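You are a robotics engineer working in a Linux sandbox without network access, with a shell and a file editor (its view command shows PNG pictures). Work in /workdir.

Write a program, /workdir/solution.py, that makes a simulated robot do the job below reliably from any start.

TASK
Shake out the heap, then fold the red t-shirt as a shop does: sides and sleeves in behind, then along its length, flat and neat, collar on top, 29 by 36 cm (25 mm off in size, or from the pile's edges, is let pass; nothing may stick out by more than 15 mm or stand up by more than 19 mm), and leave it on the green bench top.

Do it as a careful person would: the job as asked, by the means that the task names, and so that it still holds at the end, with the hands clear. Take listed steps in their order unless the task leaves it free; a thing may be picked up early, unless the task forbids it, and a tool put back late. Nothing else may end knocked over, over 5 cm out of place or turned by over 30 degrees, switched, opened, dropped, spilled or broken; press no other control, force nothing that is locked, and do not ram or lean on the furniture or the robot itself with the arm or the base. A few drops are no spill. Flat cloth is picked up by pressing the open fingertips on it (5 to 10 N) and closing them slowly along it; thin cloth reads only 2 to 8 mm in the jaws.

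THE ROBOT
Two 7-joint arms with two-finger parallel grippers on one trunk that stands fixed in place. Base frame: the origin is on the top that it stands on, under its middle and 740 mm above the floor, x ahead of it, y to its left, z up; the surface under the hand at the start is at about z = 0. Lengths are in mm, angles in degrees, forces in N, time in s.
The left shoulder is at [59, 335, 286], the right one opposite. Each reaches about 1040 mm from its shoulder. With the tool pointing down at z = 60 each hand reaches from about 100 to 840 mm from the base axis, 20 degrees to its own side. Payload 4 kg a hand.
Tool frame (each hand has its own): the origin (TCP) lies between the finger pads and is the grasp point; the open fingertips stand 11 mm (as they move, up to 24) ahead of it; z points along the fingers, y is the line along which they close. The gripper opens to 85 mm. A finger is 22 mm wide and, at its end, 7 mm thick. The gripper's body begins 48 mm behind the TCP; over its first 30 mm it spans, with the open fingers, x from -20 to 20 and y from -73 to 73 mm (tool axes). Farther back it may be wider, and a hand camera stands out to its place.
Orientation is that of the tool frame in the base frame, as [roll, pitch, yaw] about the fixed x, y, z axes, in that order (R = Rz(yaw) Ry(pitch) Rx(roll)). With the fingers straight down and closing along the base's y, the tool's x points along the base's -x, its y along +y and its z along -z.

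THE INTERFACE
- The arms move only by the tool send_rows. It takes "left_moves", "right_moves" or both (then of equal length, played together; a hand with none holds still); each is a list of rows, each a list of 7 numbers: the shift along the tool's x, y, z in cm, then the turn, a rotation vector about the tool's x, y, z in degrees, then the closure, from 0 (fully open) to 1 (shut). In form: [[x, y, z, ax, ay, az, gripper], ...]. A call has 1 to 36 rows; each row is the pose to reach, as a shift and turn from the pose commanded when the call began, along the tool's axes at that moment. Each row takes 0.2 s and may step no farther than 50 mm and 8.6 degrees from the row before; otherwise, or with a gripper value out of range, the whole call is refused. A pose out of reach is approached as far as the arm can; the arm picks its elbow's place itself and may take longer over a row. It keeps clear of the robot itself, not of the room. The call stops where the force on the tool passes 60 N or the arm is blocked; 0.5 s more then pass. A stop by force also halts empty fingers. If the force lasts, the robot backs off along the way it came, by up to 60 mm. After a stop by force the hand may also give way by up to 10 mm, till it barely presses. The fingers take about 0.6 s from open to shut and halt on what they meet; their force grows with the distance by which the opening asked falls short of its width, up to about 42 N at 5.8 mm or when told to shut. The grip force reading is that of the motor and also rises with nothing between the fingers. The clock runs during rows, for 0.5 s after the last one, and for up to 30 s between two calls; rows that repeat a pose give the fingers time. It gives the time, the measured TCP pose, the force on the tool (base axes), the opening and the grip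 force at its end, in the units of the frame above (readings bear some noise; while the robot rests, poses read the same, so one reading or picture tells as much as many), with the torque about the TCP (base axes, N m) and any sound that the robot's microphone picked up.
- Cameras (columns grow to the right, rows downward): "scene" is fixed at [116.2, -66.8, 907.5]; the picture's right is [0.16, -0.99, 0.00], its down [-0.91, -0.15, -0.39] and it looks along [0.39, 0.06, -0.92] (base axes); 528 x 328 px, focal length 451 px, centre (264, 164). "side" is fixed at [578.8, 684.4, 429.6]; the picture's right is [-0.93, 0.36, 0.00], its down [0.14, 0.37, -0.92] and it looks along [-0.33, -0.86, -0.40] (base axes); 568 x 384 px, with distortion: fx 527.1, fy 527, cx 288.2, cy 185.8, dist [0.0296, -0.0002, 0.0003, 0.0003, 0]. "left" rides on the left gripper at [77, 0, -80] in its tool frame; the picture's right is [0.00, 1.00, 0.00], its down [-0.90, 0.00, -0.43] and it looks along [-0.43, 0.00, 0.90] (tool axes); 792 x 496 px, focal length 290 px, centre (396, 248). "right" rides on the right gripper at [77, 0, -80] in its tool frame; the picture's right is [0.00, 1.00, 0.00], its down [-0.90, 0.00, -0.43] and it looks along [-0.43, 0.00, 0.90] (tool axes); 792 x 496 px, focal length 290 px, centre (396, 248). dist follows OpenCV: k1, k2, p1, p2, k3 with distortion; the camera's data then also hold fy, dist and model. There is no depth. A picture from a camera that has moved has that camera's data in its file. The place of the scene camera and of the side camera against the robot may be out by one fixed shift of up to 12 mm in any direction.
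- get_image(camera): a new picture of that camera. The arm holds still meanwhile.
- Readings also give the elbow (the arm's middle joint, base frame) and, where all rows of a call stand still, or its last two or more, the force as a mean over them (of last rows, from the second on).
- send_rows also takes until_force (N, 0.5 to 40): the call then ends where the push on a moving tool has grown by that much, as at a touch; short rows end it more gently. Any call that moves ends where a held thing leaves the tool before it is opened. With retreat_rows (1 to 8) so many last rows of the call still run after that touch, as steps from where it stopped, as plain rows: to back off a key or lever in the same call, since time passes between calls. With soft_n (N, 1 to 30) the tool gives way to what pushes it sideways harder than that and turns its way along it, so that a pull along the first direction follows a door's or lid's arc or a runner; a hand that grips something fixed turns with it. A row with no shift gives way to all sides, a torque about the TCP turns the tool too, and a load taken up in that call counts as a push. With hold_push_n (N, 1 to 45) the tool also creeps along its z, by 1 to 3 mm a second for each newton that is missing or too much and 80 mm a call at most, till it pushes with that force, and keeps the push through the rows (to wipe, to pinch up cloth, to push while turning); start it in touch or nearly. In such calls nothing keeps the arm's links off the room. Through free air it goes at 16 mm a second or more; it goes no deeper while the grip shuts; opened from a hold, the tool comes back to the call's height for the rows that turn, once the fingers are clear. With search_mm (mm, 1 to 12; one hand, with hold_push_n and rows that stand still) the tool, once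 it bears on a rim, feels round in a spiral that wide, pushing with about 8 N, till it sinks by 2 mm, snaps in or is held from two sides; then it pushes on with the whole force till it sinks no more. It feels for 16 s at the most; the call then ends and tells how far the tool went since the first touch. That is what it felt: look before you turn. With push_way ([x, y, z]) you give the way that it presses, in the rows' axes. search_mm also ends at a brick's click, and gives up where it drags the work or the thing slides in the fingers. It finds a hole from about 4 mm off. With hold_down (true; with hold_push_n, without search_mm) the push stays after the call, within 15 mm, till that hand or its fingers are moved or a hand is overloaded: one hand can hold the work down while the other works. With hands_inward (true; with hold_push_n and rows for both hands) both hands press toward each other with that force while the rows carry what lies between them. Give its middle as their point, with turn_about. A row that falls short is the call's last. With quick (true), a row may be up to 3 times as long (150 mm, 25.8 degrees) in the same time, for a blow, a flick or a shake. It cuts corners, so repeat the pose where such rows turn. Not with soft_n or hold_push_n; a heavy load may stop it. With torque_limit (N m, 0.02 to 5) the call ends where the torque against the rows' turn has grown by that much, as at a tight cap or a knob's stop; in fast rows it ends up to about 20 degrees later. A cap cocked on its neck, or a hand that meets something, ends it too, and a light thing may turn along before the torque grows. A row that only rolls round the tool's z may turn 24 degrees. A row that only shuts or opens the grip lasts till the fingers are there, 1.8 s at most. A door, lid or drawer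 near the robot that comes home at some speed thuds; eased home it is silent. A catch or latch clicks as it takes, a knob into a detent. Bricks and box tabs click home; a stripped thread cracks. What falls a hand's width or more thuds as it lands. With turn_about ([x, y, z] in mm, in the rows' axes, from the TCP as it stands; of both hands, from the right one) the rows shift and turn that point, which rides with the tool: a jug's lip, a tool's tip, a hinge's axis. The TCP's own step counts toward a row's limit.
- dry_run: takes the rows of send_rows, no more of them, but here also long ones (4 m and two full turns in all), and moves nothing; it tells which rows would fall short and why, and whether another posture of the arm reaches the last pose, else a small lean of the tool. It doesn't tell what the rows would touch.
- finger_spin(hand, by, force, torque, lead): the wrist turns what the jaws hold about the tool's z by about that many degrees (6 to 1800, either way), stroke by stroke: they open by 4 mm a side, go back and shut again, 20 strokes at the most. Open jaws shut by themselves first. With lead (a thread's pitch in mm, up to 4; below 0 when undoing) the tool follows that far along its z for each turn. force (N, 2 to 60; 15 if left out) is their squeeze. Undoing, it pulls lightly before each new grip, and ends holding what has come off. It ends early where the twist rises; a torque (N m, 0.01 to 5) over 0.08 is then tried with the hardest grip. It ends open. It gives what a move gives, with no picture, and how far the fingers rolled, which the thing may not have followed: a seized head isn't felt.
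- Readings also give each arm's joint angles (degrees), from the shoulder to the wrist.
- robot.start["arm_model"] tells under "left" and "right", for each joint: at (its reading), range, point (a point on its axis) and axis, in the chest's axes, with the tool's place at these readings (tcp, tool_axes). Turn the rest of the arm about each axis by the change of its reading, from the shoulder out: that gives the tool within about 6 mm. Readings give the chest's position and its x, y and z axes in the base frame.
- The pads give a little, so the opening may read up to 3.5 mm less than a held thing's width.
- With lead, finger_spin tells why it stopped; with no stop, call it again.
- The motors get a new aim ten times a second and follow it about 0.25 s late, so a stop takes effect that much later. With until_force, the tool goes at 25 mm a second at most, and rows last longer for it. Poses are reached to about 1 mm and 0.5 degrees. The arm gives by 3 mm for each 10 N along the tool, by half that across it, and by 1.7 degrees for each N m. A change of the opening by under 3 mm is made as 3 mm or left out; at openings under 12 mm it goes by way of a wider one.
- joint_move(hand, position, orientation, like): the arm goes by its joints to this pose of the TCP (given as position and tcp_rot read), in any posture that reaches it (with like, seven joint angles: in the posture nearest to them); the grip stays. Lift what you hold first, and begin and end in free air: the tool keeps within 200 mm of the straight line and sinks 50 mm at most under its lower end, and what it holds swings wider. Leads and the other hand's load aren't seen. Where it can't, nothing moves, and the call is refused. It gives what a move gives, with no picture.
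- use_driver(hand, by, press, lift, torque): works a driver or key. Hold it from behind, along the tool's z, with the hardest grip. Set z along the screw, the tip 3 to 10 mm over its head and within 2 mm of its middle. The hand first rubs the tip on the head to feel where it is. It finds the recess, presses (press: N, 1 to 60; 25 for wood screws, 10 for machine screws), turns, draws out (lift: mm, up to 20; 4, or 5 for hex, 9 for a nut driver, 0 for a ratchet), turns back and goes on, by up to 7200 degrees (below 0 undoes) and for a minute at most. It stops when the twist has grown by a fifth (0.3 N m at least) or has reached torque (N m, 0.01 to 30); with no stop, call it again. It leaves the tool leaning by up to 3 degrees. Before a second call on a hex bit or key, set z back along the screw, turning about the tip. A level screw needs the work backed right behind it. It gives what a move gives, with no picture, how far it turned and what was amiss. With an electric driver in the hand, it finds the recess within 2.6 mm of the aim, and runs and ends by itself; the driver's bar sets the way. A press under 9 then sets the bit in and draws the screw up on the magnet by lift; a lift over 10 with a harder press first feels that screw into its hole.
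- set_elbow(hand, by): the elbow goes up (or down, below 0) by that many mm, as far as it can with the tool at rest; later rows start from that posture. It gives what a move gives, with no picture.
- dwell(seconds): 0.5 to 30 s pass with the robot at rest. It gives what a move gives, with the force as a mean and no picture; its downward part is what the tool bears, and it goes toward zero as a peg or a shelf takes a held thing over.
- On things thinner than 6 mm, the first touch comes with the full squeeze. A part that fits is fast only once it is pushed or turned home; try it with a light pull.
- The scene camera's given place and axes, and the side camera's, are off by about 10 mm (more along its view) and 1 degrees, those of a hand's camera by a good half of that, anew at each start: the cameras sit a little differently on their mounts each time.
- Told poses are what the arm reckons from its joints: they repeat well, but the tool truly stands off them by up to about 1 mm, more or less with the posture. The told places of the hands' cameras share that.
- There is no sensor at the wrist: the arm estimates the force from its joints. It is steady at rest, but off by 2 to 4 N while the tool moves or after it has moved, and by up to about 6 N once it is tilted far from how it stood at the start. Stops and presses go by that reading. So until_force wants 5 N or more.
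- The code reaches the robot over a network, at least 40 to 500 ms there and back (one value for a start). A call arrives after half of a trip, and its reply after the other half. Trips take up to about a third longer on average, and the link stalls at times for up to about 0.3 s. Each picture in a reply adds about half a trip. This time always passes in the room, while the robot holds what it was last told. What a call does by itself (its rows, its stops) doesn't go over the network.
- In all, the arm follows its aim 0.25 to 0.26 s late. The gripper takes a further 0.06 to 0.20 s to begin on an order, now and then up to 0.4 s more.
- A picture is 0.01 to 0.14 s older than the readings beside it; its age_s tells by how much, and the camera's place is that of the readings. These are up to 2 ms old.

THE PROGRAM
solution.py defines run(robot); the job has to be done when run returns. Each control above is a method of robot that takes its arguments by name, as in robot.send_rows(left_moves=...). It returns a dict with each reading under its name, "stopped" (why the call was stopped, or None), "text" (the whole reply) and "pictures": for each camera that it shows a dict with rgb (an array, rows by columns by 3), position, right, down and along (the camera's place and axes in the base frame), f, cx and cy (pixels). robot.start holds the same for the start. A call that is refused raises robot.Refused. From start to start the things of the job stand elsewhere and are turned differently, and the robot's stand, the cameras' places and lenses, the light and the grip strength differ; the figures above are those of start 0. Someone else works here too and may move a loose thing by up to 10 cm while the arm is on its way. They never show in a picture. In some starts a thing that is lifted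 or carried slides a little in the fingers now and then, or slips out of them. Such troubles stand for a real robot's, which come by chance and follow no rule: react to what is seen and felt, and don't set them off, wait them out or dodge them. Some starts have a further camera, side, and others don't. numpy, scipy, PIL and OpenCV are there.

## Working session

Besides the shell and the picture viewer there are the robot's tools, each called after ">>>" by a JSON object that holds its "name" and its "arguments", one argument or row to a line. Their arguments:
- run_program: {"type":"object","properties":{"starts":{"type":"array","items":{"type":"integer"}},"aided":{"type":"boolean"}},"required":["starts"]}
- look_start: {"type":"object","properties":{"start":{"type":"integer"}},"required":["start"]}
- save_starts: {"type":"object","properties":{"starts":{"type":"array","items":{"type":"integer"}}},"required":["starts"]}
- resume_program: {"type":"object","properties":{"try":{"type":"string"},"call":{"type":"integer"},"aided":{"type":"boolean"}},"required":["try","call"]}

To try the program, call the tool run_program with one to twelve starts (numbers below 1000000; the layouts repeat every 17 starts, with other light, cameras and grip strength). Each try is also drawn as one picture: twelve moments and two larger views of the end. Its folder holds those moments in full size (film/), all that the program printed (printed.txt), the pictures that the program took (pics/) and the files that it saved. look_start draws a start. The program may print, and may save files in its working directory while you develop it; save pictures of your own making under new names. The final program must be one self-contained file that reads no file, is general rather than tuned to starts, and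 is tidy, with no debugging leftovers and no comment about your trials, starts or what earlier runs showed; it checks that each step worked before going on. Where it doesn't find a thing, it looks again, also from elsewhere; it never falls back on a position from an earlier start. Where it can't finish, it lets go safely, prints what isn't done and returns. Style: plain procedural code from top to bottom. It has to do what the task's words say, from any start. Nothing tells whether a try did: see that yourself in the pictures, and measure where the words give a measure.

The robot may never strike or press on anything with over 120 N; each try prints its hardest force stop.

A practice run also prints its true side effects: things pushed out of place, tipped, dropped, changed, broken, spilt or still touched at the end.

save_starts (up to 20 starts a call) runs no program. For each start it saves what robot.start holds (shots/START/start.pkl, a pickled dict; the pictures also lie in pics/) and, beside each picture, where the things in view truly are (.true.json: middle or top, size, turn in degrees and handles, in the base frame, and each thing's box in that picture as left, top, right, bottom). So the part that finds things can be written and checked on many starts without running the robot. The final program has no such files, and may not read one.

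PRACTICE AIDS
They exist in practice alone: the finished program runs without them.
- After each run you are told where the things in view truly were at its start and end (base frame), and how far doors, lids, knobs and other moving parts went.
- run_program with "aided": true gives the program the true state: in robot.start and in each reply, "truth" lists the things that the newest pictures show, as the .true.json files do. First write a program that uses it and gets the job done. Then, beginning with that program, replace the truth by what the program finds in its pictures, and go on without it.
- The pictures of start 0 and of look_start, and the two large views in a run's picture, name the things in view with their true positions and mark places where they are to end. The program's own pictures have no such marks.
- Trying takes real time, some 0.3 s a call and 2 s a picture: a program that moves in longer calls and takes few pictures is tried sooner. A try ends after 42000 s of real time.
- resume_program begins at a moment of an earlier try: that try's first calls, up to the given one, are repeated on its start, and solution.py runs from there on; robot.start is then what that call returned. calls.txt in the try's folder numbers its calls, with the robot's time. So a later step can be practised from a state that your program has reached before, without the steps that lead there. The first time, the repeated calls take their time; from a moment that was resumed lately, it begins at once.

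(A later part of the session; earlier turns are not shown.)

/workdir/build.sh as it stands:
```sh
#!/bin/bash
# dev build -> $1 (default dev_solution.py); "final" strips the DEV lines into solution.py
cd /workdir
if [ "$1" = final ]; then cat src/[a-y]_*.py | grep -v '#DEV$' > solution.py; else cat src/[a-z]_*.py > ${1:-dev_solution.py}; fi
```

```bash
cd /workdir && cat src/b_vision.py src/c_shirt.py
```

```text
# ---------------------------------------------------------------- pictures

CELL = 2.0
CORNER = np.array([-400.0, -1100.0])
GRID = np.stack(np.meshgrid(CORNER[0] + CELL * np.arange(700), CORNER[1] + CELL * np.arange(1100), indexing="ij"),
                -1).astype(np.float32)


def shoot(camera):
    return dict(W["robot"].get_image(camera=camera)["pictures"][camera], name=camera)


def camera_of(picture, fix=None):
    """The camera's place and its axes (columns), set right by what the survey found."""
    axes = np.array([picture[k] for k in ("right", "down", "along")], float).T
    if fix is None:
        fix = W["fix"].get(picture["name"], np.zeros(6))
    return picture["position"] + axes @ fix[:3], axes @ Rot.from_rotvec(fix[3:], degrees=True).as_matrix()


def to_bench(picture, pixels, fix=None):
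    """Where the rays through these pixels meet the bench top, and how long they are."""
    place, axes = camera_of(picture, fix)
    rays = np.c_[(pixels + 0.5 - [picture["cx"], picture["cy"]]) / picture["f"], np.ones(len(pixels))] @ axes.T
    depth = place[2] / np.maximum(-rays[:, 2], 0.05)
    return place[:2] + rays[:, :2] * depth[:, None], depth * np.linalg.norm(rays, axis=1)


def sample(picture, image, points, height):
    """An image's values at points of a level plane; zero where the camera doesn't see them."""
    place, axes = camera_of(picture)
    seen = points @ axes[:2].astype(np.float32) + ((at((0, 0), height) - place) @ axes).astype(np.float32)
    scale = np.float32(picture["f"]) / np.maximum(seen[..., 2], 1e-3)
    return cv2.remap(image, (seen[..., 0] * scale + np.float32(picture["cx"] - 0.5)).clip(-9, 9999),
                     (seen[..., 1] * scale + np.float32(picture["cy"] - 0.5)).clip(-9, 9999), cv2.INTER_LINEAR)


def colours(picture):
    """Masks of the red cloth, the green top and brown wood."""
    rgb = cv2.GaussianBlur(np.asarray(picture["rgb"], np.float32), (0, 0), 0.7) + 4
    red, blue = np.log(rgb[..., 0] / rgb[..., 1]), np.log(rgb[..., 2] / rgb[..., 1])
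    if picture["name"] not in W["cast"]:
        greenish = (red < -0.12) & (blue < -0.05) & (rgb[..., 1] > 35)
        if greenish.sum() > 2000:
            W["cast"][picture["name"]] = np.median(red[greenish]), np.median(blue[greenish])
    top_red, top_blue = W["cast"].get(picture["name"], (-0.35, -0.3))
    red, blue = red - top_red, blue - top_blue
    warm = red > 0.65
    cloth = warm & (blue > -0.16)
    return cloth, (red < 0.2) & (np.abs(blue) < 0.2) & (rgb[..., 1] > 20), warm & ~cloth


def cell_of(points):
    index = np.round((np.asarray(points) - CORNER) / CELL).astype(int)
    return index[..., 0].clip(0, GRID.shape[0] - 1), index[..., 1].clip(0, GRID.shape[1] - 1)


def disc(radius):
    return cv2.getStructuringElement(cv2.MORPH_ELLIPSE, (2 * int(radius / CELL) + 1,) * 2)


def evidence(pictures):
    """For each cell of the bench and each picture, how much it shows cloth and how much bare top."""
    cloth, bare = [], []
    for picture in pictures:
        red, green, wood = colours(picture)
        both = sample(picture, np.dstack([red, green, wood]).astype(np.float32), GRID, 2.0)
        cloth.append(both[..., 0])
        bare.append(both[..., 1] + both[..., 2])
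    return np.array(cloth), np.array(bare)


def shirt_mask(pictures, footprint=False):
    """The shirt as seen from above; with footprint, only where no picture shows the bare top."""
    cloth, bare = evidence(pictures)
    if footprint:
        mask = (cloth.max(0) > 0.5) & (bare.max(0) < 0.5)
    else:
        near = np.array([1 / np.maximum(((GRID - np.float32(p["position"][:2])) ** 2).sum(-1) + p["position"][2] ** 2,
                                        1) ** 2 for p in pictures])
        mask = (((cloth - bare) * near).sum(0) > 0) & (cloth.max(0) > 0.3)
    mask = cv2.morphologyEx((mask & W["area"]).astype(np.uint8), cv2.MORPH_OPEN, disc(3))
    count, labels, stats, _ = cv2.connectedComponentsWithStats(cv2.morphologyEx(mask, cv2.MORPH_CLOSE, disc(4)))
    on_bench = np.bincount(labels[W["top"]], minlength=count)[1:]
    if count < 2 or on_bench.max() * CELL ** 2 < 1000:
        return None
    outer = cv2.findContours((labels == 1 + on_bench.argmax()).astype(np.uint8), cv2.RETR_EXTERNAL,
                             cv2.CHAIN_APPROX_NONE)[0]
    return cv2.drawContours(np.zeros_like(mask), outer, 0, 1, -1)


def outline_of(mask):
    contour = max(cv2.findContours(mask, cv2.RETR_EXTERNAL, cv2.CHAIN_APPROX_NONE)[0], key=len)
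    return CORNER + CELL * contour[:, 0, ::-1]


# ---------------------------------------------------------------- the room

def green_rim(picture):
    """Pixels on the rim of the green top, and some from its inside."""
    green = cv2.morphologyEx(colours(picture)[1].astype(np.uint8), cv2.MORPH_OPEN, np.ones((5, 5)))
    count, labels, stats, _ = cv2.connectedComponentsWithStats(green)
    green = ((stats[:, cv2.CC_STAT_AREA] > 2500)[labels] & (green > 0)).astype(np.uint8)
    rim = cv2.morphologyEx(green, cv2.MORPH_GRADIENT, np.ones((3, 3)))
    rim[:4] = rim[-4:] = rim[:, :4] = rim[:, -4:] = 0
    return np.argwhere(rim)[::7, ::-1].astype(float), 4.0 * np.argwhere(green[::4, ::4])[:, ::-1]


def fit_bench(pictures):
    """Fit a rectangle to the green top, and with it the small errors of the two hand cameras."""
    rims, insides = zip(*[green_rim(p) for p in pictures])
    rim, length = map(np.concatenate, zip(*[to_bench(p, r) for p, r in zip(pictures, rims)]))
    inside, far = map(np.concatenate, zip(*[to_bench(p, r) for p, r in zip(pictures, insides)]))
    inside, weight = inside[far < 1300], 600 / length * (length < 1300)

    def straightness(angle):
        bins = ((rim @ axes_of(angle).T + 2000) / 8).astype(int).clip(0, 500)
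        return sum((np.bincount(column, weight)[1:500] ** 2).sum() for column in bins.T)

    angle = max(np.arange(-45, 45, 0.5), key=straightness)
    if np.diff(np.ptp(inside @ axes_of(angle).T, axis=0))[0] < 0:
        angle -= 90 * np.sign(angle)
    guess = np.r_[angle, np.percentile(inside @ axes_of(angle).T, [0.05, 99.95], axis=0).T.ravel(), np.zeros(12)]
    spread = np.r_[5, [40] * 4, ([4] * 3 + [0.5] * 3) * 2]

    def gaps(x):
        points = np.vstack([to_bench(p, r, x[5:].reshape(2, 6)[HANDS.index(p["name"])])[0]
                            for p, r in zip(pictures, rims)]) @ axes_of(x[0]).T
        return points[:, [0, 0, 1, 1]] - x[1:5]

    x = guess
    for gate in (30, 15, 7):
        found = np.abs(gaps(x))
        side = found.argmin(1)
        use = np.nonzero((found.min(1) < gate) & (weight > 0))[0]
        x = least_squares(lambda x: np.r_[gaps(x)[use, side[use]] * weight[use] / 4, (x - guess) / spread], x,
                          loss="soft_l1", f_scale=0.5, x_scale=spread, max_nfev=12).x
    log("bench", x.round(2).tolist(), np.bincount(side[use]), np.abs(gaps(x)[use, side[use]]).mean().round(2))  #DEV
    W["fix"] = dict(zip(HANDS, x[5:].reshape(2, 6)))
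    W["bench"] = dict(angle=x[0], axes=axes_of(x[0]), front=x[1], wall=x[2], right=x[3], left=x[4])
    for hand in HANDS:
        sync(hand)


def map_room(pictures):
    """Mark the bench top, and for each cell how far it is from anything on which cloth can't lie."""
    bench = W["bench"]
    back, left = np.moveaxis(GRID @ bench["axes"].T, -1, 0)
    strip = (back > bench["front"]) & (back < bench["wall"]) & (left > bench["right"])
    W["top"], W["area"] = strip & (left < bench["left"]), strip & (left < bench["left"] + 85)
    cloth, bare = evidence(pictures)
    free = ((cloth + bare).max(0) > 0.5) & strip & (left < bench["left"] + 60)
    free = cv2.morphologyEx(free.astype(np.uint8), cv2.MORPH_CLOSE, disc(12))
    _, labels, stats, _ = cv2.connectedComponentsWithStats(1 - free)
    free[(stats[:, cv2.CC_STAT_AREA] * CELL ** 2 < 5000)[labels]] = 1
    for x, y, radius in [(*foot, 50) for foot in W["shoulder"].values()] + [(0, 0, 60)]:
        free[np.hypot(GRID[..., 0] - x, GRID[..., 1] - y) < radius] = 0
    W["room"] = CELL * (cv2.distanceTransform(free, cv2.DIST_L2, 5) - cv2.distanceTransform(1 - free, cv2.DIST_L2, 5))


def raise_elbows():
    """Bring an elbow that has drifted sideways back up."""
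    for hand in HANDS:
        angles = W["reply"][hand + "_joint angles"]
        if angles[1] < 5 or abs(angles[2]) > 75:
            out = azimuth(hand, place_of(hand))
            W["reply"] = W["robot"].joint_move(
                hand=hand, position=W["reply"][hand + "_position"], orientation=W["reply"][hand + "_tcp_rot"],
                like=[-out, 18, 0, 58, 0, 98, float(wrap(out - W["state"][hand][3]))])
            log("joint_move", hand, I(angles), I(W["reply"][hand + "_joint angles"]), W["reply"]["clock"])  #DEV
            angles = W["reply"][hand + "_joint angles"]
            sync(hand)
        if abs(angles[2]) > 20 and angles[1] > 11:
            W["reply"] = W["robot"].set_elbow(hand=hand, by=100)
            log("elbow", hand, I(angles), I(W["reply"][hand + "_joint angles"]), W["reply"]["clock"])  #DEV
            sync(hand)


def survey():
    """Look round from two spots well inside the green top."""
    first = [dict(p, name=name) for name, p in W["robot"].start["pictures"].items()]
    green = np.vstack([to_bench(p, green_rim(p)[1])[0] for p in first])
    hull = cv2.convexHull(green[np.linalg.norm(green, axis=1) < 1300].astype(np.float32))
    spots, merits = {}, {}
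    for hand in HANDS:
        reach, angle = np.array(list(itertools.product((470, 430, 390, 350), range(-70, 71, 5)))).T
        spots[hand] = W["shoulder"][hand] + (reach * direction(angle)).T
        inside = [cv2.pointPolygonTest(hull, tuple(p), True) for p in spots[hand]]
        merits[hand] = (np.minimum(inside, 170) + 0.2 * reach - 0.3 * np.abs(angle)
                        - 0.03 * np.linalg.norm(spots[hand] - place_of(hand)[:2], axis=1))
    apart = (spots["left"][:, None] - spots["right"]) @ unit(place_of("left") - place_of("right"))[:2]
    merit = merits["left"][:, None] + merits["right"] + np.minimum(apart, 320)
    spots = {hand: spots[hand][k] for hand, k in zip(HANDS, np.unravel_index(merit.argmax(), merit.shape))}
    log("perch", spots)  #DEV
    ahead = np.mean([azimuth(hand, spots[hand]) for hand in HANDS])
    move({hand: pose(at(spots[hand], 250), opening=85, lean=(0, 0)) for hand in HANDS},
         {hand: pose(yaw=ahead) for hand in HANDS})
    raise_elbows()
    pictures = [p for p in first if p["name"] in HANDS]
    for turn, height in ((80, 380), (-80, 380), (0, 380)):
        move({hand: pose(at(spots[hand], height), ahead + turn) for hand in HANDS})
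        pictures += [shoot(hand) for hand in HANDS]
    fit_bench(pictures)
    map_room(pictures)
    return pictures[-6:]


# ---------------------------------------------------------------- the shirt's shape
# Points of the shirt: sideways from its middle line, and down from the top of the collar.

LENGTH, WIDTH = 715.0, 290.0
HALF_OUTLINE = np.array([(0, 17), (40, 12), (78, 0), (83, 20), (208, 62), (302, 124), (366, 186), (289, 290),
                         (242, 282), (247, LENGTH), (0, LENGTH)], float)
SHOULDER_GRIP, HEM_GRIP = np.array([WIDTH / 2, 64.0]), np.array([WIDTH / 2, LENGTH - 22])
HEM_CORNER, CUFF_CORNER, SLEEVE_TOP = np.array([228, LENGTH - 20]), np.array([338, 188.0]), np.array([275, 130.0])


def spaced(polygon, step):
    """Evenly spaced points round a polygon, and the outward normals there."""
    closed = np.vstack([polygon, polygon[:1]])
    run = np.r_[0, np.cumsum(np.linalg.norm(np.diff(closed, axis=0), axis=1))]
    marks = np.arange(0, run[-1] - step / 2, step)
    points = np.c_[np.interp(marks, run, closed[:, 0]), np.interp(marks, run, closed[:, 1])]
    along = np.roll(points, -1, 0) - np.roll(points, 1, 0)
    outward = np.c_[along[:, 1], -along[:, 0]] * np.sign(cv2.contourArea(points.astype(np.float32), True))
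    return points, outward / np.maximum(np.linalg.norm(outward, axis=1, keepdims=True), 1e-9)


OUTLINE, NORMALS = spaced(np.vstack([HALF_OUTLINE, HALF_OUTLINE[-2:0:-1] * [-1, 1]]), 5.0)


def placed(fit, points):
    """Points of the shirt in the base frame; a fit is the angle of its sideways axis and its collar's place."""
    return np.asarray(points) @ axes_of(fit[0]) + fit[1:]


def depth_in(frame, points):
    return (np.asarray(points) - frame["origin"]) @ frame["axes"][0]


def rough_fit(mask, frame):
    """Where the shirt's outline agrees best with the mask's, away from the edge at which it was let go."""
    step, size = 8, 170
    b, a = np.meshgrid(*[step * (np.arange(size) - size // 2)] * 2, indexing="ij")
    middle = frame["origin"] + 150 * frame["axes"][0]
    gap = CELL * (cv2.distanceTransform(1 - mask, cv2.DIST_L2, 5) - cv2.distanceTransform(mask, cv2.DIST_L2, 5))
    gap = gap[cell_of(middle + np.dstack([b, a]) @ frame["axes"])]
    field = (np.exp(-(gap / 13) ** 2) - 0.8 * np.clip((gap - 14) / 25, 0, 1)) * np.clip((b + 150 - 45) / 40, 0, 1)
    centre, found = np.array([0, LENGTH / 2]), []
    for angle in range(0, 360, 3):
        stamp = np.zeros((121, 121), np.float32)
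        np.add.at(stamp, tuple(np.round((OUTLINE - centre) @ axes_of(angle) / step + 60).astype(int).T), 1)
        score = cv2.filter2D(field.astype(np.float32), -1, stamp, borderType=cv2.BORDER_CONSTANT)
        k = np.unravel_index(score.argmax(), score.shape)
        turn = frame["angle"] + angle
        found.append((score[k], np.r_[turn, middle + [b[k], a[k]] @ frame["axes"] - centre @ axes_of(turn)]))
    return max(found, key=lambda f: f[0])[1]


def matches(fit, edge, gate):
    """For each point of the shirt's outline, the nearest point of the seen edge, and whether that is a match."""
    points, normals = placed(fit, OUTLINE), NORMALS @ axes_of(fit[0])
    _, nearest = cKDTree(np.c_[edge[0], 25 * edge[1]]).query(np.c_[points, 25 * normals])
    good = (np.linalg.norm(edge[0][nearest] - points, axis=1) < gate) & ((edge[1][nearest] * normals).sum(1) > 0.7)
    return edge[0][nearest], good


def fine_fit(fit, edge, focus=None):
    """Pull a fit onto the seen edge, all over or mainly round one point of the shirt."""
    weight = np.ones(len(OUTLINE))
    if focus is not None:
        weight = np.exp(-(np.linalg.norm(OUTLINE - focus, axis=1) / 130) ** 2) + 0.004
    for gate in (36, 30, 24, 20, 16, 16):
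        seen, good = matches(fit, edge, gate)
        points, normals = placed(fit, OUTLINE), NORMALS @ axes_of(fit[0])
        error, arm = ((seen - points) * normals).sum(1), points - fit[1:]
        slopes = np.c_[np.radians(arm[:, 0] * normals[:, 1] - arm[:, 1] * normals[:, 0]), normals]
        trust = (weight * good / (1 + (error / (gate / 3)) ** 2))[:, None] * slopes
        fit = fit + np.linalg.solve(trust.T @ slopes + np.diag([1, 0.02, 0.02]), trust.T @ error)
    return fit


def read_shirt(mask, frame):
    """Make out the part of the shirt that lies flat beyond the edge at which it was let go."""
    points, normals = spaced(outline_of(mask), 6.0)
    normals = normals + np.roll(normals, 1, 0) + np.roll(normals, -1, 0)
    normals /= np.maximum(np.linalg.norm(normals, axis=1, keepdims=True), 1e-9)
    depth = depth_in(frame, points)
    loose = (depth > 130) | (depth > 30) & (normals @ frame["axes"][0] > -0.6)
    if loose.sum() < 50:
        return None
    edge = points[loose], normals[loose]
    fit = fine_fit(rough_fit(mask, frame), edge)
    good, due = matches(fit, edge, 18)[1], depth_in(frame, placed(fit, OUTLINE)) > 60
    log("fit", I(fit), "matched", 5 * (good & due).sum(), "of", 5 * due.sum(), "edge", 6 * loose.sum())  #DEV
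    if 5 * (good & due).sum() < 560 or (good & due).sum() < 0.55 * due.sum():
        return None
    return dict(fit=fit, edge=edge, near=points[~loose], due=due, share=good[due].mean())


def locate(shirt, point):
    """A point of the shirt in the base frame by the outline round it, and how well that outline is matched."""
    fit = fine_fit(shirt["fit"], shirt["edge"], point)
    round_it = (np.linalg.norm(OUTLINE - point, axis=1) < 125) & shirt["due"]
    return placed(fit, point), (matches(fit, shirt["edge"], 10)[1] & round_it).sum() / max(round_it.sum(), 25)


def neckline_contrast(picture, fit):
    """How dark the two seams of the low front neckline show, against the grain of the cloth round them."""
    grid = np.stack(np.meshgrid(np.arange(-110, 111), np.arange(0, 141)), -1)
    red = np.log(np.asarray(picture["rgb"], np.float32)[..., 0] + 8)
    patch = sample(picture, red, placed(fit, grid).astype(np.float32), 3.0)
    lines = cv2.GaussianBlur(patch, (0, 0), 5) - cv2.GaussianBlur(patch, (0, 0), 1.3)
    lines = np.clip(lines / (np.abs(lines[50:120, 50:170]).mean() + 0.002), -3, 4)
    turn = np.radians(np.arange(35, 146, 2))
    best = 0
    for dx, dy, sag in itertools.product(range(-12, 13, 2), range(-12, 13), (-4, 0, 4)):
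        rows = np.round(20 + dy + (68 + sag) * np.sin(turn) - sag).astype(int)
        best = max(best, lines[rows, np.round(110 + dx + 83 * np.cos(turn)).astype(int)].mean())
    return best


def corners_of(mask):
    """Spots just inside the mask's outline, the way inward from each, and how sharply it stands out there."""
    points = spaced(outline_of(mask), 6.0)[0]
    blurred = [cv2.GaussianBlur(mask.astype(np.float32), (0, 0), s / CELL) for s in (16, 36)]
    sharpness = 1 - (blurred[0] + blurred[1])[cell_of(points)]
    inward = np.stack([slope[cell_of(points)] for slope in np.gradient(blurred[0])], 1)
    inward /= np.maximum(np.linalg.norm(inward, axis=1, keepdims=True), 1e-9)
    return points + 22 * inward, np.degrees(np.arctan2(inward[:, 1], inward[:, 0])), sharpness


# ---------------------------------------------------------------- where to lay it

def spread(origins, angle, points):
    """Points (ahead, across) laid out from each of several origins."""
    return origins[:, None] + np.asarray(points, float) @ axes_of(angle)


def room_at(origins, angle, points):
    return W["room"][cell_of(spread(origins, angle, points))]


def reach_to(origins, angle, points, side):
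    return np.linalg.norm(spread(origins, angle, points) - W["shoulder"][HANDS[(1 - side) // 2]], axis=-1)


def wall_gaps(origins, angle, points):
    back, left = np.moveaxis(spread(origins, angle, points) @ W["bench"]["axes"].T, -1, 0)
    return np.minimum(W["bench"]["wall"] - back, left - W["bench"]["right"] - 40)


def excess(values):
    return np.maximum(values, 0).max(1)


def last_fold_cost(origins, angle, collar):
    """How hard the last fold would be, with the middle of the strip's near edge at each origin."""
    cost = 2 * excess(reach_to(origins, angle, [(30, collar * 300)], -collar) - 700)
    across = reach_to(origins, angle, [(260, -collar * 370)], collar)
    cost += excess(across - 940) + 0.04 * excess(across - 780)
    cost += excess(reach_to(origins, angle, [(260, collar * 300)], collar) - 740)
    for side in (1, -1):
        ends = reach_to(origins, angle, [(30, 300), (30, -300)], side)
        cost += 2 * excess(190 - ends) + 0.2 * excess(230 - ends)
    cost += excess(125 - np.linalg.norm(spread(origins, angle, [(30, a) for a in range(-300, 301, 50)]), axis=-1))
    cost += excess(60 - wall_gaps(origins, angle, [(260, collar * 320), (260, -collar * 370)]))
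    pile = [(b, -collar * a) for b in (0, 145, 290) for a in (0, 180, 360)]
    return cost + 3 * excess(25 - room_at(origins, angle, pile)) + 100 * ~W["top"][cell_of(spread(origins, angle, pile))].all(1)


def plan_frame(collar):
    """The best line along which to lay a folded side down, with the collar to the left (1) or right (-1)."""
    best = None
    shape = np.c_[np.maximum(OUTLINE[::8, 0] + WIDTH / 2, 0),
                  collar * ((SHOULDER_GRIP[1] + HEM_GRIP[1]) / 2 - OUTLINE[::8, 1])]
    body = shape[:, 0] < WIDTH + 110
    origins = np.array(list(itertools.product(range(90, 420, 8), range(-400, 480, 12))), float)
    origins = origins[W["room"][cell_of(origins)] > 15]
    depths = np.arange(300, 591, 10)
    for angle in W["bench"]["angle"] + np.arange(-60, 61, 5):
        if abs(angle) > 50:
            continue
        lack = 12 - room_at(origins, angle, shape)
        cost = 3 * excess(lack[:, body]) + 0.4 * excess(lack[:, ~body])
        cost += 0.1 * excess(70 - room_at(origins, angle, list(itertools.product((100, 200, 300), (-360, 360)))))
        cost += 20 * excess(-room_at(origins, angle, list(itertools.product(range(60, 340, 60), range(-300, 301, 60)))))
        free = np.ones((len(origins), len(depths)), bool)
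        for a in (-320, 0, 200):
            free &= room_at(origins, angle, [(b, collar * a) for b in depths]) > 10
        for a in (-320, 320):
            free &= wall_gaps(origins, angle, [(b, a) for b in depths]) > 40
        depth = depths[0] + 10 * np.maximum(np.cumprod(free, axis=1).sum(1) - 1, 0)
        cost += 0.15 * (depths[-1] - depth) + 0.6 * np.maximum(470 - depth, 0)
        for side in (1, -1):
            cost += excess(reach_to(origins, angle, [(400, side * 310)], side) - 720)
            cost += 2 * excess(185 - reach_to(origins, angle, [(15, side * 315)], side))
        cost += excess(190 - np.linalg.norm(spread(origins, angle, [(15, 315), (15, -315)]), axis=-1))
        cost += excess(25 - room_at(origins, angle, [(0, a) for a in range(-330, 331, 30)]))
        cost += np.minimum(last_fold_cost(origins, angle, collar), 25) + 0.6 * abs(angle) ** 0.7
        k = cost.argmin()
        if best is None or cost[k] < best["cost"]:
            best = dict(cost=cost[k], origin=origins[k], angle=angle, axes=axes_of(angle), depth=depth[k], collar=collar)
    log("frame", collar, {k: I(best[k]) for k in ("cost", "origin", "angle", "depth")})  #DEV
    return best


def spot_in(frame, ahead, across, height):
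    return at(frame["origin"] + np.array([ahead, across]) @ frame["axes"], height)


def plan_lane():
    """A free line across the bench that both hands reach well, along which to draw the shirt out."""
    origins = np.array(list(itertools.product(range(200, 620, 20), range(-400, 480, 20))), float)
    line, found = np.array([(0, a) for a in range(-420, 421, 105)]), []
    for angle in W["bench"]["angle"] * np.array([0, 0.25, 0.5, 0.75, 1]):
        cost = np.maximum(190 - room_at(origins, angle, line), 0).mean(1) + 0.05 * np.abs(origins[:, 1])
        cost += 2 * excess(110 - wall_gaps(origins, angle, line))
        for side in (1, -1):
            cost += 0.5 * excess(np.abs(reach_to(origins, angle, side * line[2:], side) - 500) - 130)
        found.append((cost.min(), dict(origin=origins[cost.argmin()], angle=angle, axes=axes_of(angle))))
    log("lane", [(round(c), I(f["origin"])) for c, f in found])  #DEV
    return min(found, key=lambda f: f[0])[1]
```

```bash
cd /workdir && cat src/d_hands.py
```

```text
# ---------------------------------------------------------------- handling cloth

HOVER, JAWS, HANG_HEIGHT = 110.0, 42.0, 590.0


def holds(hand):
    return W["state"][hand][4] == 0 and W["reply"][hand + "_gripper_width"] > 1


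def carry(*ways, quick=False):
    """Move with cloth in hand, and make sure that it is still there."""
    holders = [hand for hand in HANDS if holds(hand)]
    move(*ways, quick=quick)
    if not all(holds(hand) for hand in holders):
        raise Trouble("the cloth slipped out")


def travel(*goals):
    """Take the hands to the best of several goals: together, turning last, or one after the other."""
    plans = []
    for goal in goals:
        plans += [[goal], [{hand: pose(goal[hand][:3], lean=(0, 0)) for hand in HANDS}, goal]]
        plans += [[{hand: goal[hand]}, goal] for hand in HANDS]
    move(*plans[choose(plans) or 0])


def both(frame, ahead, height, span, yaws=None, **rest):
    return {hand: pose(spot_in(frame, ahead, SIDE[hand] * span / 2, height), yaws and yaws[hand], **rest)
            for hand in HANDS}


def perch(frame, hand, ahead, across, height, view):
    """A pose near this one, off the walls and with the arm at ease, looking to its own side (1) or the other (-1)."""
    shifts = np.array(list(itertools.product(range(-200, 201, 10), repeat=2)), float)
    origin, angle, points = frame["origin"][None], frame["angle"], shifts + [ahead, across]
    spots = spread(origin, angle, points)[0]
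    cost = np.abs(shifts) @ [0.5, 1.5] + np.maximum(np.abs(reach_to(origin, angle, points, SIDE[hand])[0] - 530) - 70, 0)
    cost += 5 * np.maximum(np.maximum(120 - wall_gaps(origin, angle, points)[0], spots @ W["bench"]["axes"][1] - W["bench"]["left"] - 60), 0)
    return pose(at(spots[cost.argmin()], height), angle - SIDE[hand] * view * 90, 85, (0, 0))


def park(hand):
    return perch(W["lane"], hand, 0, SIDE[hand] * 450, 360, -1)


def look(frame):
    """Pictures from both hands, high over the bench."""
    W["middle"] = spot_in(frame, 260, 0, 0)[:2]  #DEV
    travel(*[{hand: perch(frame, hand, 240, SIDE[hand] * 210, 450, view) for hand, view in zip(HANDS, views)}
             for views in itertools.product((1, -1), repeat=2)])
    raise_elbows()
    return [shoot(hand) for hand in HANDS]


def pitched(hand, spot, yaw, pitch):
    """The lean with which both fingertips meet the bench together."""
    tilt, axis = tilt_for(hand, at(spot, 0)[None])[0], direction(yaw + 90)
    return axis * (tilt @ axis + pitch) - tilt


def reach_for(choices, costs, then=lambda choice, yaws: [], height=HOVER, any_way=False, limit=25):
    """Bring open hands over one of several sets of grips (by hand: a spot, and the line of the pleat to be pinched).

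    The wrists are turned so that the ways given by then(choice, yaws) can follow; with any_way, the pleat may lie
    crosswise if need be. Gives the choice and the yaws.
    """
    wider = ((0, 180, 90, 270), (0,)) if any_way else ((0, 180), (0, 12, -12))
    for (turns, pitches), leaders, allowed in ((((0, 180), (0,)), (None,), 6), (wider, (None,) + HANDS, limit)):
        plans, notes, extra = [], [], []
        for k, grips in enumerate(choices):
            for flips in itertools.product(turns, repeat=len(grips)):
                yaws = {hand: azimuth(hand, spot) + wrap(line + flip - azimuth(hand, spot))
                        for (hand, (spot, line)), flip in zip(grips.items(), flips)}
                rest = [{hand: pose(at(grips[hand][0], 0)) for hand in grips}] + then(k, yaws)
                for leans, leader in itertools.product(itertools.product(pitches, repeat=len(grips)), leaders):
                    if leader is None or len(grips) == 2:
                        over = {hand: pose(at(spot, height), yaws[hand], JAWS, pitched(hand, spot, yaws[hand], pitch))
                                for (hand, (spot, _)), pitch in zip(grips.items(), leans)}
                        ways = [{leader: over[leader]}, over] if leader else [over]
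                        plans.append(ways + rest)
                        notes.append((k, yaws, ways))
                        extra.append(costs[k] + np.abs(leans).sum() / 3 + np.mod(flips, 180).sum() / 6)
        best = choose(plans, extra, allowed)
        if best is not None:
            move(*notes[best][2])
            return notes[best][:2]
    raise OutOfReach("the arms can't do it from here")


def check_unmoved(spots, mask):
    """From just above, see that the cloth still lies as it did."""
    inner, outer = cv2.erode(mask, disc(12)) > 0, cv2.dilate(mask, disc(70)) == 0
    for hand, spot in spots.items():
        cloth, bare = [e[0] > 0.5 for e in evidence([shoot(hand)])]
        near = np.linalg.norm(GRID - np.float32(spot), axis=-1) < 130
        gone, come = (bare & inner & near).sum(), (cloth & outer & near & W["top"]).sum()
        log("unmoved", hand, gone, come, (inner & near).sum())  #DEV
        if gone > 0.25 * (inner & near).sum() or come * CELL ** 2 > 3000:
            raise Trouble("the shirt has moved")


def pinch(spots, height=0.0, sweep=(0, 0)):
    """Press the open fingertips on the cloth, close them slowly along it and lift a little.

    With sweep, the finger on that side stays in place and the other one does all the gathering.
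    """
    for attempt in range(3):
        opening, z = JAWS + 12 * attempt, height - 1.5 * attempt
        ends = {hand: spot + np.multiply(sweep, JAWS / 2) for hand, spot in spots.items()}

        def way(width, lift, rows=1):
            return dict({hand: pose(at(end - np.multiply(sweep, width / 2), z + lift), opening=width)
                         for hand, end in ends.items()}, rows=rows)

        closing = [way(opening * share, 0.2 * (k % 2)) for k, share in enumerate((0.8, 0.6, 0.4, 0.2, 0, 0, 0))]
        move(way(opening, 20, 1 + attempt), way(opening, 0.2, 2), *closing, way(0, 16, 2))
        spots = {hand: spot for hand, spot in spots.items() if not holds(hand)}
        if not spots:
            return
    raise Trouble("the fingers caught no cloth")


def shake(*hands):
    tops = {hand: place_of(hand) for hand in hands}
    carry(*[dict({hand: pose(top - [0, 0, dip]) for hand, top in tops.items()}, speed=600)
            for dip in (110, 0, 110, 0, 0, 0)], quick=True)


def stretch(frame, ahead, span):
    """Draw the hands apart till the cloth between them is taut; gives the span at which it just isn't."""
    def pull():
        return np.subtract(W["reply"]["right_force"], W["reply"]["left_force"])[:2] @ frame["axes"][1]

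    slack = pull()
    while pull() - slack < 6 and span < 860:
        span += 30
        carry(both(frame, ahead, HANG_HEIGHT, span))
        log("stretch", round(span), round(pull() - slack, 1))  #DEV
    return span - 35


def laying(frame, span):
    """The ways by which hanging cloth is laid down toward the robot and let go."""
    depth = frame["depth"]
    return [both(frame, depth, HANG_HEIGHT - 30, span), both(frame, depth, depth - 60, span),
            both(frame, 100, 40, span), dict(both(frame, 20, 7, span), speed=130),
            dict(both(frame, 10, 8, span, opening=38), rows=4), both(frame, 10, HOVER, span)]


def let_go():
    """Lower whatever is held onto the bench, open the hands and lift them clear."""
    for hand in HANDS:
        sync(hand)
    holders = [hand for hand in HANDS if holds(hand)]
    if any(place_of(hand)[2] > HOVER for hand in holders):
        goal = {hand: park(hand) for hand in HANDS if hand not in holders}
        for hand in holders:
            goal[hand] = pose(spot_in(W["lane"], 0, SIDE[hand] * 140, 60), azimuth(hand, W["lane"]["origin"]), 0, (0, 0))
        travel(goal)
    move(dict({hand: pose(place_of(hand) + [0, 0, 4], opening=60) for hand in HANDS}, rows=4),
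         {hand: pose(at(place_of(hand), max(place_of(hand)[2] + 20, 200)), lean=(0, 0)) for hand in HANDS})
```

```bash
cd /workdir && cat src/e_steps.py
```

```text
# ---------------------------------------------------------------- shaking out

def peaks_of(merit, count):
    """The best few local peaks of a merit round an outline."""
    round_it = np.max([np.roll(merit, k) for k in range(-7, 8)], axis=0)
    peaks = np.nonzero(merit == round_it)[0]
    return peaks[np.argsort(-merit[peaks])[:count]]


def take_heap(mask):
    """Pinch a corner that stands out of the heap; gives the hand."""
    spots, inward, sharpness = corners_of(mask)
    merit = sharpness - np.maximum(70 - W["room"][cell_of(spots)], 0) / 100
    choices, costs = [], []
    for k, hand in itertools.product(peaks_of(merit, 4), HANDS):
        choices.append({hand: (spots[k], inward[k])})
        costs.append(0.1 * abs(np.linalg.norm(spots[k] - W["shoulder"][hand]) - 450) - 100 * merit[k])
    hand = next(iter(choices[np.argmin(costs)]))
    costs = [cost for cost, grips in zip(costs, choices) if hand in grips]
    choices = [grips for grips in choices if hand in grips]
    travel({hand: pose(at(place_of(hand), 330), lean=(0, 0)),
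            OTHER[hand]: park(OTHER[hand])})
    k, _ = reach_for(choices, costs, height=190, any_way=True)
    spot = {hand: choices[k][hand][0]}
    check_unmoved(spot, mask)
    pinch(spot, 3.0)
    return hand


def take_tail(holder):
    """Shake the shirt from one hand, draw it out along the lane, and pinch its far end with the other hand."""
    lane, hand, side = W["lane"], OTHER[holder], SIDE[holder]
    W["middle"] = lane["origin"]  #DEV
    top, end = spot_in(lane, 0, -side * 110, 860), spot_in(lane, 0, side * 420, 300)
    carry({holder: pose(at(place_of(holder), max(place_of(holder)[2], 300))),
           hand: park(hand)},
          {holder: pose(top, azimuth(holder, top), lean=(0, 0))})
    shake(holder)
    carry({holder: pose(end, azimuth(holder, end)), hand: perch(lane, hand, 0, -side * 170, 380, -1)})
    picture = shoot(hand)
    mask = shirt_mask([picture])
    if mask is None:
        raise Trouble("the shirt's end is not in view")
    spots, inward, sharpness = corners_of(mask)
    merit = (end[:2] - spots) @ lane["axes"][1] * side + 250 * sharpness
    k = merit.argmax()
    show("tail", [picture], [outline_of(mask)], [spots[k]])  #DEV
    line = heading(end[:2] - spots[k])
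    reach_for([{hand: (spots[k], line + np.clip(wrap(inward[k] - line), -50, 50))}], [0], any_way=True)
    check_unmoved({hand: spots[k]}, mask)
    pinch({hand: spots[k]}, 1.0)
    return np.linalg.norm(place_of(hand) - place_of(holder))


def shake_out(mask):
    """Work from end to end of the shirt till it hangs by two far corners, and lay it down; gives where."""
    lane = W["lane"]
    holder = take_heap(mask) if mask is not None else next(hand for hand in HANDS if holds(hand))
    for turn in range(4):
        span = take_tail(holder)
        thin = W["reply"][holder + "_gripper_width"] < 5.5
        log("chord", round(span), thin)  #DEV
        if span > (560 if turn == 0 else 430) and (thin or turn > 0):
            frame = min(W["frames"].values(), key=lambda f: f["cost"])
            ahead = frame["depth"] - 130
            plans = [[both(frame, ahead, HANG_HEIGHT, span - 50, dict(zip(HANDS, yaws)), lean=(0, 0)),
                      both(frame, ahead, HANG_HEIGHT, span - 10)]
                     for yaws in itertools.product(frame["angle"] + np.array([90, -90]), repeat=2)]
            carry(*plans[choose([ways + laying(frame, 700) for ways in plans]) or 0])
            span = stretch(frame, ahead, span - 10)
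            if span > 560 or turn == 3:
                carry(both(frame, ahead, HANG_HEIGHT, span - 25))
                shake(*HANDS)
                move(*laying(frame, span))
                return frame
        hand = OTHER[holder]
        move({holder: pose(spot_in(lane, 0, SIDE[holder] * 240, 200)),
              hand: pose(spot_in(lane, 0, SIDE[hand] * 110, 220), lean=(0, 0))},
             {holder: pose(spot_in(lane, 0, SIDE[holder] * 240, 210), opening=70), "rows": 3})
        holder = hand
    raise Trouble("no two far corners were found")


# ---------------------------------------------------------------- folding

def hang_by_side(shirt, mask):
    """Lift the shirt by the line of a side fold, shake it and lay it down on its other face; gives where."""
    spots, _, sharpness = corners_of(mask)
    inner = cv2.erode(mask, disc(8))

    def corner_near(point):
        return spots[np.argmin(np.linalg.norm(spots - placed(shirt["fit"], point), axis=1) - 150 * sharpness)]

    options = []
    for side in (1, -1):
        (top, top_seen), (hem, hem_seen) = [locate(shirt, p * [side, 1]) for p in (SHOULDER_GRIP, HEM_GRIP)]
        top_seen, hem_seen = top_seen * inner[cell_of(top)], hem_seen * inner[cell_of(hem)]
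        exact = min(top_seen, hem_seen) > 0.5 and shirt["share"] > 0.75
        if top_seen <= 0.5:
            top = corner_near(CUFF_CORNER * [side, 1])
        if hem_seen <= 0.5:
            hem = corner_near(HEM_CORNER * [side, 1])
        collar = -side
        frame = W["frames"][collar]
        line = heading((top - hem) * collar)
        turn = wrap(frame["angle"] + 90 - line)
        log("side", side, round(top_seen, 2), round(hem_seen, 2), "turn", round(turn))  #DEV
        if np.linalg.norm(top - hem) > 300 and abs(turn) < 125:
            options.append((top_seen + hem_seen - abs(turn) / 150, dict(zip(HANDS[::collar], (top, hem))), exact, frame,
                            line, turn))
    if not options:
        raise Trouble("no side of the shirt lies open")
    _, grips, exact, frame, line, turn = max(options, key=lambda option: option[0])
    span = np.linalg.norm(grips["left"] - grips["right"])
    ahead = frame["depth"] - 130

    def lifting(yaws):
        return [both(frame, ahead, HANG_HEIGHT, span - 40, {hand: yaws[hand] + turn for hand in HANDS}, lean=(0, 0)),
                both(frame, ahead, HANG_HEIGHT, span - 10)]

    show("hang", W["pictures"], [outline_of(mask), placed(shirt["fit"], OUTLINE)], grips.values())  #DEV
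    _, yaws = reach_for([{hand: (spot, line) for hand, spot in grips.items()}], [0],
                        lambda k, yaws: lifting(yaws) + laying(frame, span), any_way=not exact)
    check_unmoved(grips, mask)
    pinch(grips)
    carry(*lifting(yaws))
    shake(*HANDS)
    snap("side", "scene")  #DEV
    span = span + 8 if exact else stretch(frame, ahead, span - 10)
    move(*laying(frame, span))
    return frame


def folded_edge(shirt, frame):
    """If one side lies folded in as it should: which side is still open, and the two ends of the folded edge."""
    fit = shirt["fit"]
    side = np.sign(direction(fit[0]) @ frame["axes"][0])
    across, down = ((shirt["near"] - fit[1:]) @ axes_of(fit[0]).T).T
    middle = (down > 90) & (down < LENGTH - 40)
    if middle.sum() < 70:
        return None
    edge = np.polyfit(down[middle], across[middle], 1)
    ends = np.array([(np.polyval(edge, d), d) for d in (SHOULDER_GRIP[1], HEM_GRIP[1])])
    off, bow = ends[:, 0] * side + WIDTH / 2, np.abs(across - np.polyval(edge, down))[middle].max()
    log("edge", I(off), "bow", round(bow), "share", round(shirt["share"], 2))  #DEV
    if shirt["share"] < 0.8 or np.abs(off).max() > 22 or np.ptp(off) > 22 or bow > 14:
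        return None
    return side, placed(fit, ends), off.mean()


def fold_over(spots, way, hinge, layers, mask, limit=25):
    """Pinch cloth at two spots and lay it over a hinge line, which lies this far along the way."""
    held = np.array(spots) + way * JAWS / 2
    radii = hinge - held @ way
    rest = 5 + 2 * layers

    def arc(order):
        def stage(share, beyond, heights, opening=0, **pace):
            return dict({hand: pose(at(held[k] + way * (share * radii[k] + beyond), heights[k]), None, opening, (0, 0))
                         for k, hand in enumerate(order)}, **pace)

        return [stage(1, 0, 0.92 * radii, speed=200), stage(1.52, 0, 0.6 * radii + rest / 2, speed=180),
                stage(2, -22, [rest + 20] * 2, speed=160), stage(2, 0, [rest] * 2, rows=2),
                stage(2, 10, [rest] * 2, JAWS, rows=4), stage(2, 60, [rest + 4] * 2, JAWS, rows=3),
                stage(2, 70, [HOVER] * 2, JAWS)]

    orders = [HANDS, HANDS[::-1]]
    if abs((spots[0] - spots[1])[1]) > 400:
        orders = [orders[int(spots[0][1] < spots[1][1])]]
    choices = [{hand: (spot, heading(way) + 90) for hand, spot in zip(order, spots)} for order in orders]
    show("fold", W["pictures"], [outline_of(mask)], list(spots) + list(held + 2 * radii[:, None] * way))  #DEV
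    k, _ = reach_for(choices, [0] * len(choices), lambda k, yaws: arc(orders[k]), limit=limit)
    grips = dict(zip(orders[k], spots))
    check_unmoved(grips, mask)
    pinch(grips, (layers - 2) * 1.2, way)
    if DEV_SPLIT: return split(arc(orders[k]), (1, 4, 5))  #DEV
    move(*arc(orders[k]))


def fold_side(shirt, edge, mask):
    """Fold the open side and its sleeve in, parallel to the folded one."""
    side, ends, off = edge
    way = direction(heading(ends[1] - ends[0]) + 90 * side)
    spots = [locate(shirt, point * [side, 1])[0] for point in (SLEEVE_TOP, HEM_CORNER)]
    fold_over(spots, way, ends[0] @ way - WIDTH + off / 2, 2, mask)


def measure(mask, toward):
    """The box round the folded shirt: its axes (the first one nearest to toward), the outline in them, its bounds."""
    points = spaced(outline_of(mask), 4.0)[0]
    angles = heading(toward) + np.arange(-20, 20, 0.25)
    angle = min(angles, key=lambda a: np.prod(np.diff(np.percentile(points @ axes_of(a).T, [6, 94], axis=0), axis=0)))
    points = points @ axes_of(angle).T
    return axes_of(angle), points, np.percentile(points, [6, 94], axis=0)


def fold_length(mask, down, limit):
    """Lay the collar end over onto the hem."""
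    axes, points, (low, high) = measure(mask, down)
    log("strip", I(high - low), I(low - points.min(0)), I(points.max(0) - high))  #DEV
    spots = []
    for across in (low[1] + 30, high[1] - 30):
        spots.append(np.array([points[np.abs(points[:, 1] - across) < 8, 0].min() + JAWS / 2, across]) @ axes)
    fold_over(spots, axes[0], (points[:, 0].min() + high[0]) / 2, 4, mask, limit)


def shift_strip(mask, down):
    """Draw the strip by its far edge to where the arms can fold it; gives that place."""
    axes, _, (low, high) = measure(mask, down)
    collar = -int(np.sign(axes[0, 1]))
    angle = heading(collar * axes[1])
    origin = (low + high) / 2 @ axes - (high - low)[1] / 2 * direction(angle)
    shifts = np.array([(b, a) for b in range(30, 271, 10) for a in range(-200, 201, 10) if abs(a) <= b], float)
    origins, found = origin + shifts @ axes_of(angle), []
    for turn in range(-20, 21, 4):
        cost = last_fold_cost(origins, angle + turn, collar) + 0.02 * np.linalg.norm(shifts, axis=1) + 0.2 * abs(turn)
        cost += 3 * excess(20 - room_at(origins, angle + turn, list(itertools.product((0, 145, 300), range(-360, 361, 90)))))
        cost += 100 * (shifts[:, 0] < 8 * abs(turn))
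        found.append((cost.min(), dict(origin=origins[cost.argmin()], angle=angle + turn, axes=axes_of(angle + turn))))
    frame = min(found, key=lambda f: f[0])[1]
    log("shift", I(origin), round(angle), "to", I(frame["origin"]), round(frame["angle"]), round(min(f[0] for f in found)))  #DEV
    edge = (high - low)[1]
    grips = {hand: origin + np.array([edge - JAWS / 2, SIDE[hand] * 250]) @ axes_of(angle) for hand in HANDS}

    def drawing(yaws):
        yaws = {hand: yaws[hand] + frame["angle"] - angle for hand in HANDS}
        return [dict(both(frame, edge - JAWS, 12, 500, yaws), speed=120),
                dict(both(frame, edge - JAWS + 10, 10, 500, opening=JAWS), rows=4),
                dict(both(frame, edge + 5, 14, 500), rows=3), both(frame, edge + 5, HOVER, 500, lean=(0, 0))]

    _, yaws = reach_for([{hand: (spot, angle + 90) for hand, spot in grips.items()}], [0], lambda k, yaws: drawing(yaws))
    check_unmoved(grips, mask)
    pinch(grips, 1.0, -direction(angle))
    move(*drawing(yaws))
    return frame


# ---------------------------------------------------------------- the job

def run(robot):
    W.update(robot=robot, reply=robot.start, cast={}, fix={})
    load_arms(robot.start)
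    pictures = survey()
    W["lane"] = plan_lane()
    W["frames"] = {collar: plan_frame(collar) for collar in (1, -1)}
    frame, stage, down, shifted, troubles = W["frames"][1], "heap", None, False, 0
    W["middle"] = W["lane"]["origin"]  #DEV
    for attempt in range(12):
        try:
            if W["reply"]["clock"] > 230: break  #DEV
            W["pictures"] = pictures = pictures or look(frame)
            mask = shirt_mask(pictures, footprint=stage == "heap")
            if mask is None:
                raise Trouble("the shirt is not in view")
            snap("side", "scene") if stage != "heap" else None  #DEV
            log("=====", stage, W["reply"]["clock"])  #DEV
            show(stage, pictures, [outline_of(mask)]) if stage in ("heap", "pile") else None  #DEV
            if stage == "pile":
                axes, points, (low, high) = measure(mask, down)
                log("pile", I(high - low), I(low - points.min(0)), I(points.max(0) - high))  #DEV
                return
            shirt = read_shirt(mask, frame) if stage in ("spread", "hung") else None
            edge = folded_edge(shirt, frame) if shirt and stage == "hung" else None
            if shirt: log("neck", [round(neckline_contrast(p, shirt["fit"]), 2) for p in pictures])  #DEV
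            if stage == "strip":
                try:
                    fold_length(mask, down, 25 if shifted else 12)
                    stage = "pile"
                except OutOfReach:
                    frame, shifted = shift_strip(mask, down), True
                    down = direction(frame["angle"] + 90) * np.sign(direction(frame["angle"] + 90) @ down)
            elif edge:
                fold_side(shirt, edge, mask)
                stage, down = "strip", direction(shirt["fit"][0] + 90)
            elif shirt:
                frame, stage = hang_by_side(shirt, mask), "hung"
            else:
                show("no fit", pictures, [outline_of(mask)]) if stage != "heap" else None  #DEV
                stage = "heap"
                frame, stage = shake_out(shirt_mask(pictures, footprint=True)), "spread"
            troubles = 0
        except Trouble as trouble:
            log("TROUBLE", trouble)  #DEV
            troubles += 1
            if troubles > 2: break  #DEV
            if troubles > 1 or isinstance(trouble, OutOfReach):
                stage = "heap"
            let_go()
        pictures = None
```

```bash
cd /workdir && cat src/z_dev.py && ls dev && cat dev/m2.sh && wc -l dev/*.py
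```

```text
import sys, time  #DEV
def log(*a):  #DEV
    with open("log.txt", "a") as f: print(*a, file=f)  #DEV
def truth(r=None):  #DEV
    t = [t for t in (r or W["reply"]).get("truth", []) if "shirt" in t["name"]]  #DEV
    return t[0] if t else None  #DEV
I = lambda a: np.round(a).astype(int).tolist()  #DEV
def report(call, options, missed):  #DEV
    r = W["reply"]; f = sys._getframe(2)  #DEV
    while f.f_code.co_name in ("move", "play"): f = f.f_back  #DEV
    log(f"#{f.f_code.co_name}:{f.f_lineno} rows {len(list(call.values())[0])} clock {r['clock']} dt {r['clock'] - W.get('c0', 0):.1f} real {time.time() - W.get('t0', time.time()):.0f} miss {missed:.0f} {options or ''} {r['stopped'] or ''}")  #DEV
    W["c0"], W["t0"] = r["clock"], time.time()  #DEV
    for k in call:  #DEV
        h = k[:-6]; log("   ", h[0], I(W["state"][h]), "F", r[h + "_force"], "w", r[h + "_gripper_width"], "q", I(r[h + "_joint angles"]))  #DEV
    t = truth()  #DEV
    if t: log("    T", I(t["own_corners"]), I(t["neck"]), t["lies_open"], t["top_z"])  #DEV
def topview(pictures):  #DEV
    ims = np.array([sample(p, np.ascontiguousarray(p["rgb"]), GRID, 2.0) for p in pictures]); c, b = evidence(pictures)  #DEV
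    near = np.array([1e6 / (((GRID - np.float32(p["position"][:2])) ** 2).sum(-1) + p["position"][2] ** 2) for p in pictures]) * ((c + b > .5) + .01 * (ims.max(-1) > 0))  #DEV
    return np.ascontiguousarray(np.take_along_axis(ims, near.argmax(0)[None, ..., None], 0)[0])  #DEV
def show(name, pictures, lines=(), dots=()):  #DEV
    im = topview(pictures); px = lambda p: np.round((np.asarray(p)[..., ::-1] - CORNER[::-1]) / CELL).astype(np.int32)  #DEV
    for l, col in zip(lines, [(255, 255, 0), (0, 255, 255), (255, 255, 255), (255, 0, 255)] * 3): cv2.polylines(im, [px(l)], True, col)  #DEV
    for d in dots: cv2.circle(im, tuple(px(d[:2]).tolist()), 4, (255, 255, 255), 1)  #DEV
    cx, cy = cell_of(W.get("middle", [380, 0])); im = np.ascontiguousarray(im[max(cx - 210, 0):cx + 210, max(cy - 290, 0):cy + 290][::-1, ::-1, ::-1])  #DEV
    W["shown"] = W.get("shown", 0) + 1; cv2.putText(im, f"{W['reply']['clock']:.0f} {name}", (2, 28), 0, .5, (255, 255, 255)); cv2.imwrite(f"s{W['shown']:02d}.jpg", im)  #DEV
def why(rows):  #DEV
    out, body = [], {}  #DEV
    for h in HANDS:  #DEV
        p, t = tool_poses(h, rows[h]); q, b, s = [a[0] for a in follow(h, p[None], t.as_matrix()[None])]; lo, hi = W["arm"][h]["limits"]; m = np.minimum(q - lo, hi - q); g = room_gaps(b); body[h] = b  #DEV
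        if s.max() > 4: k = s.argmax(); out.append(f"{h} short {s[k]:.0f} row {k} at {I(rows[h][k])} q {I(q[k])}")  #DEV
        if m.min() < 4: k = m.min(1).argmin(); out.append(f"{h} joint {m[k].argmin() + 1} {m.min():.0f} row {k} at {I(rows[h][k])}")  #DEV
        if g.min() < 14: k = g.argmin(); out.append(f"{h} room {g[k]:.0f} row {k} at {I(rows[h][k])}")  #DEV
    a = np.linalg.norm(body["left"][:, :, None] - body["right"][:, None], axis=-1) - ARM_RADII[:, None] - ARM_RADII  #DEV
    if a.min() < 16: k = np.unravel_index(a.argmin(), a.shape); out.append(f"arms {a.min():.0f} row/balls {I(k)} at {I(rows['left'][k[0]])} {I(rows['right'][k[0]])}")  #DEV
    return "; ".join(out)  #DEV
DEV_SPLIT = True  #DEV
def snap(*cams):  #DEV
    if hasattr(W["robot"], "savefilm"): return  #DEV
    for c in cams:  #DEV
        if c in W["robot"].start["pictures"]:  #DEV
            t = truth(W["robot"].get_image(camera=c))  #DEV
            if t and c == "scene": log("    TS", t)  #DEV
def split(ways, cuts):  #DEV
    for a, b in zip((0,) + cuts, cuts + (len(ways),)):  #DEV
        move(*ways[a:b])  #DEV
        if b < len(ways): snap("side", "left", "right")  #DEV
an1.py
base0.py
cloth.py
devlog.py
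e2.py
e3.py
ed.py
heaps
jit.py
kin.py
kmock.py
m0.py
m2.sh
mock.py
mont.py
motion.py
rect.py
t1.py
t2.py
t3.py
t4.py
t5.py
t6.py
t7.py
#!/bin/bash
# m2.sh "layout seed" ... : run mocks two at a time, print short logs
cd /workdir; ./build.sh
printf '%s\n' "$@" | xargs -P2 -I{} sh -c 'set -- {}; OMP_NUM_THREADS=1 OPENBLAS_NUM_THREADS=1 python3 dev/mock.py dev_solution.py $1 $2 > loc/o_$1_$2.txt 2>&1'
for a in "$@"; do set -- $a; echo "######## $a"; grep -E '^(frame|shift|joint_move|=====|TROUBLE|chord|fit|edge|side|strip|pile|neck|risk [0-9][0-9]|choose.*risk [1-9][0-9])' loc/$1_$2/log.txt | grep -v ^neck | cut -c1-${W:-150} | head -${N:-32}; grep -v holds loc/o_$1_$2.txt; done
   20 dev/an1.py
   55 dev/base0.py
  278 dev/cloth.py
   32 dev/devlog.py
  150 dev/e2.py
  195 dev/e3.py
   11 dev/ed.py
  136 dev/jit.py
   44 dev/kin.py
   30 dev/kmock.py
   12 dev/m0.py
  183 dev/mock.py
    7 dev/mont.py
  223 dev/motion.py
   13 dev/rect.py
   27 dev/t1.py
   14 dev/t2.py
   18 dev/t3.py
   23 dev/t4.py
   14 dev/t5.py
   15 dev/t6.py
   20 dev/t7.py
 1520 total
```

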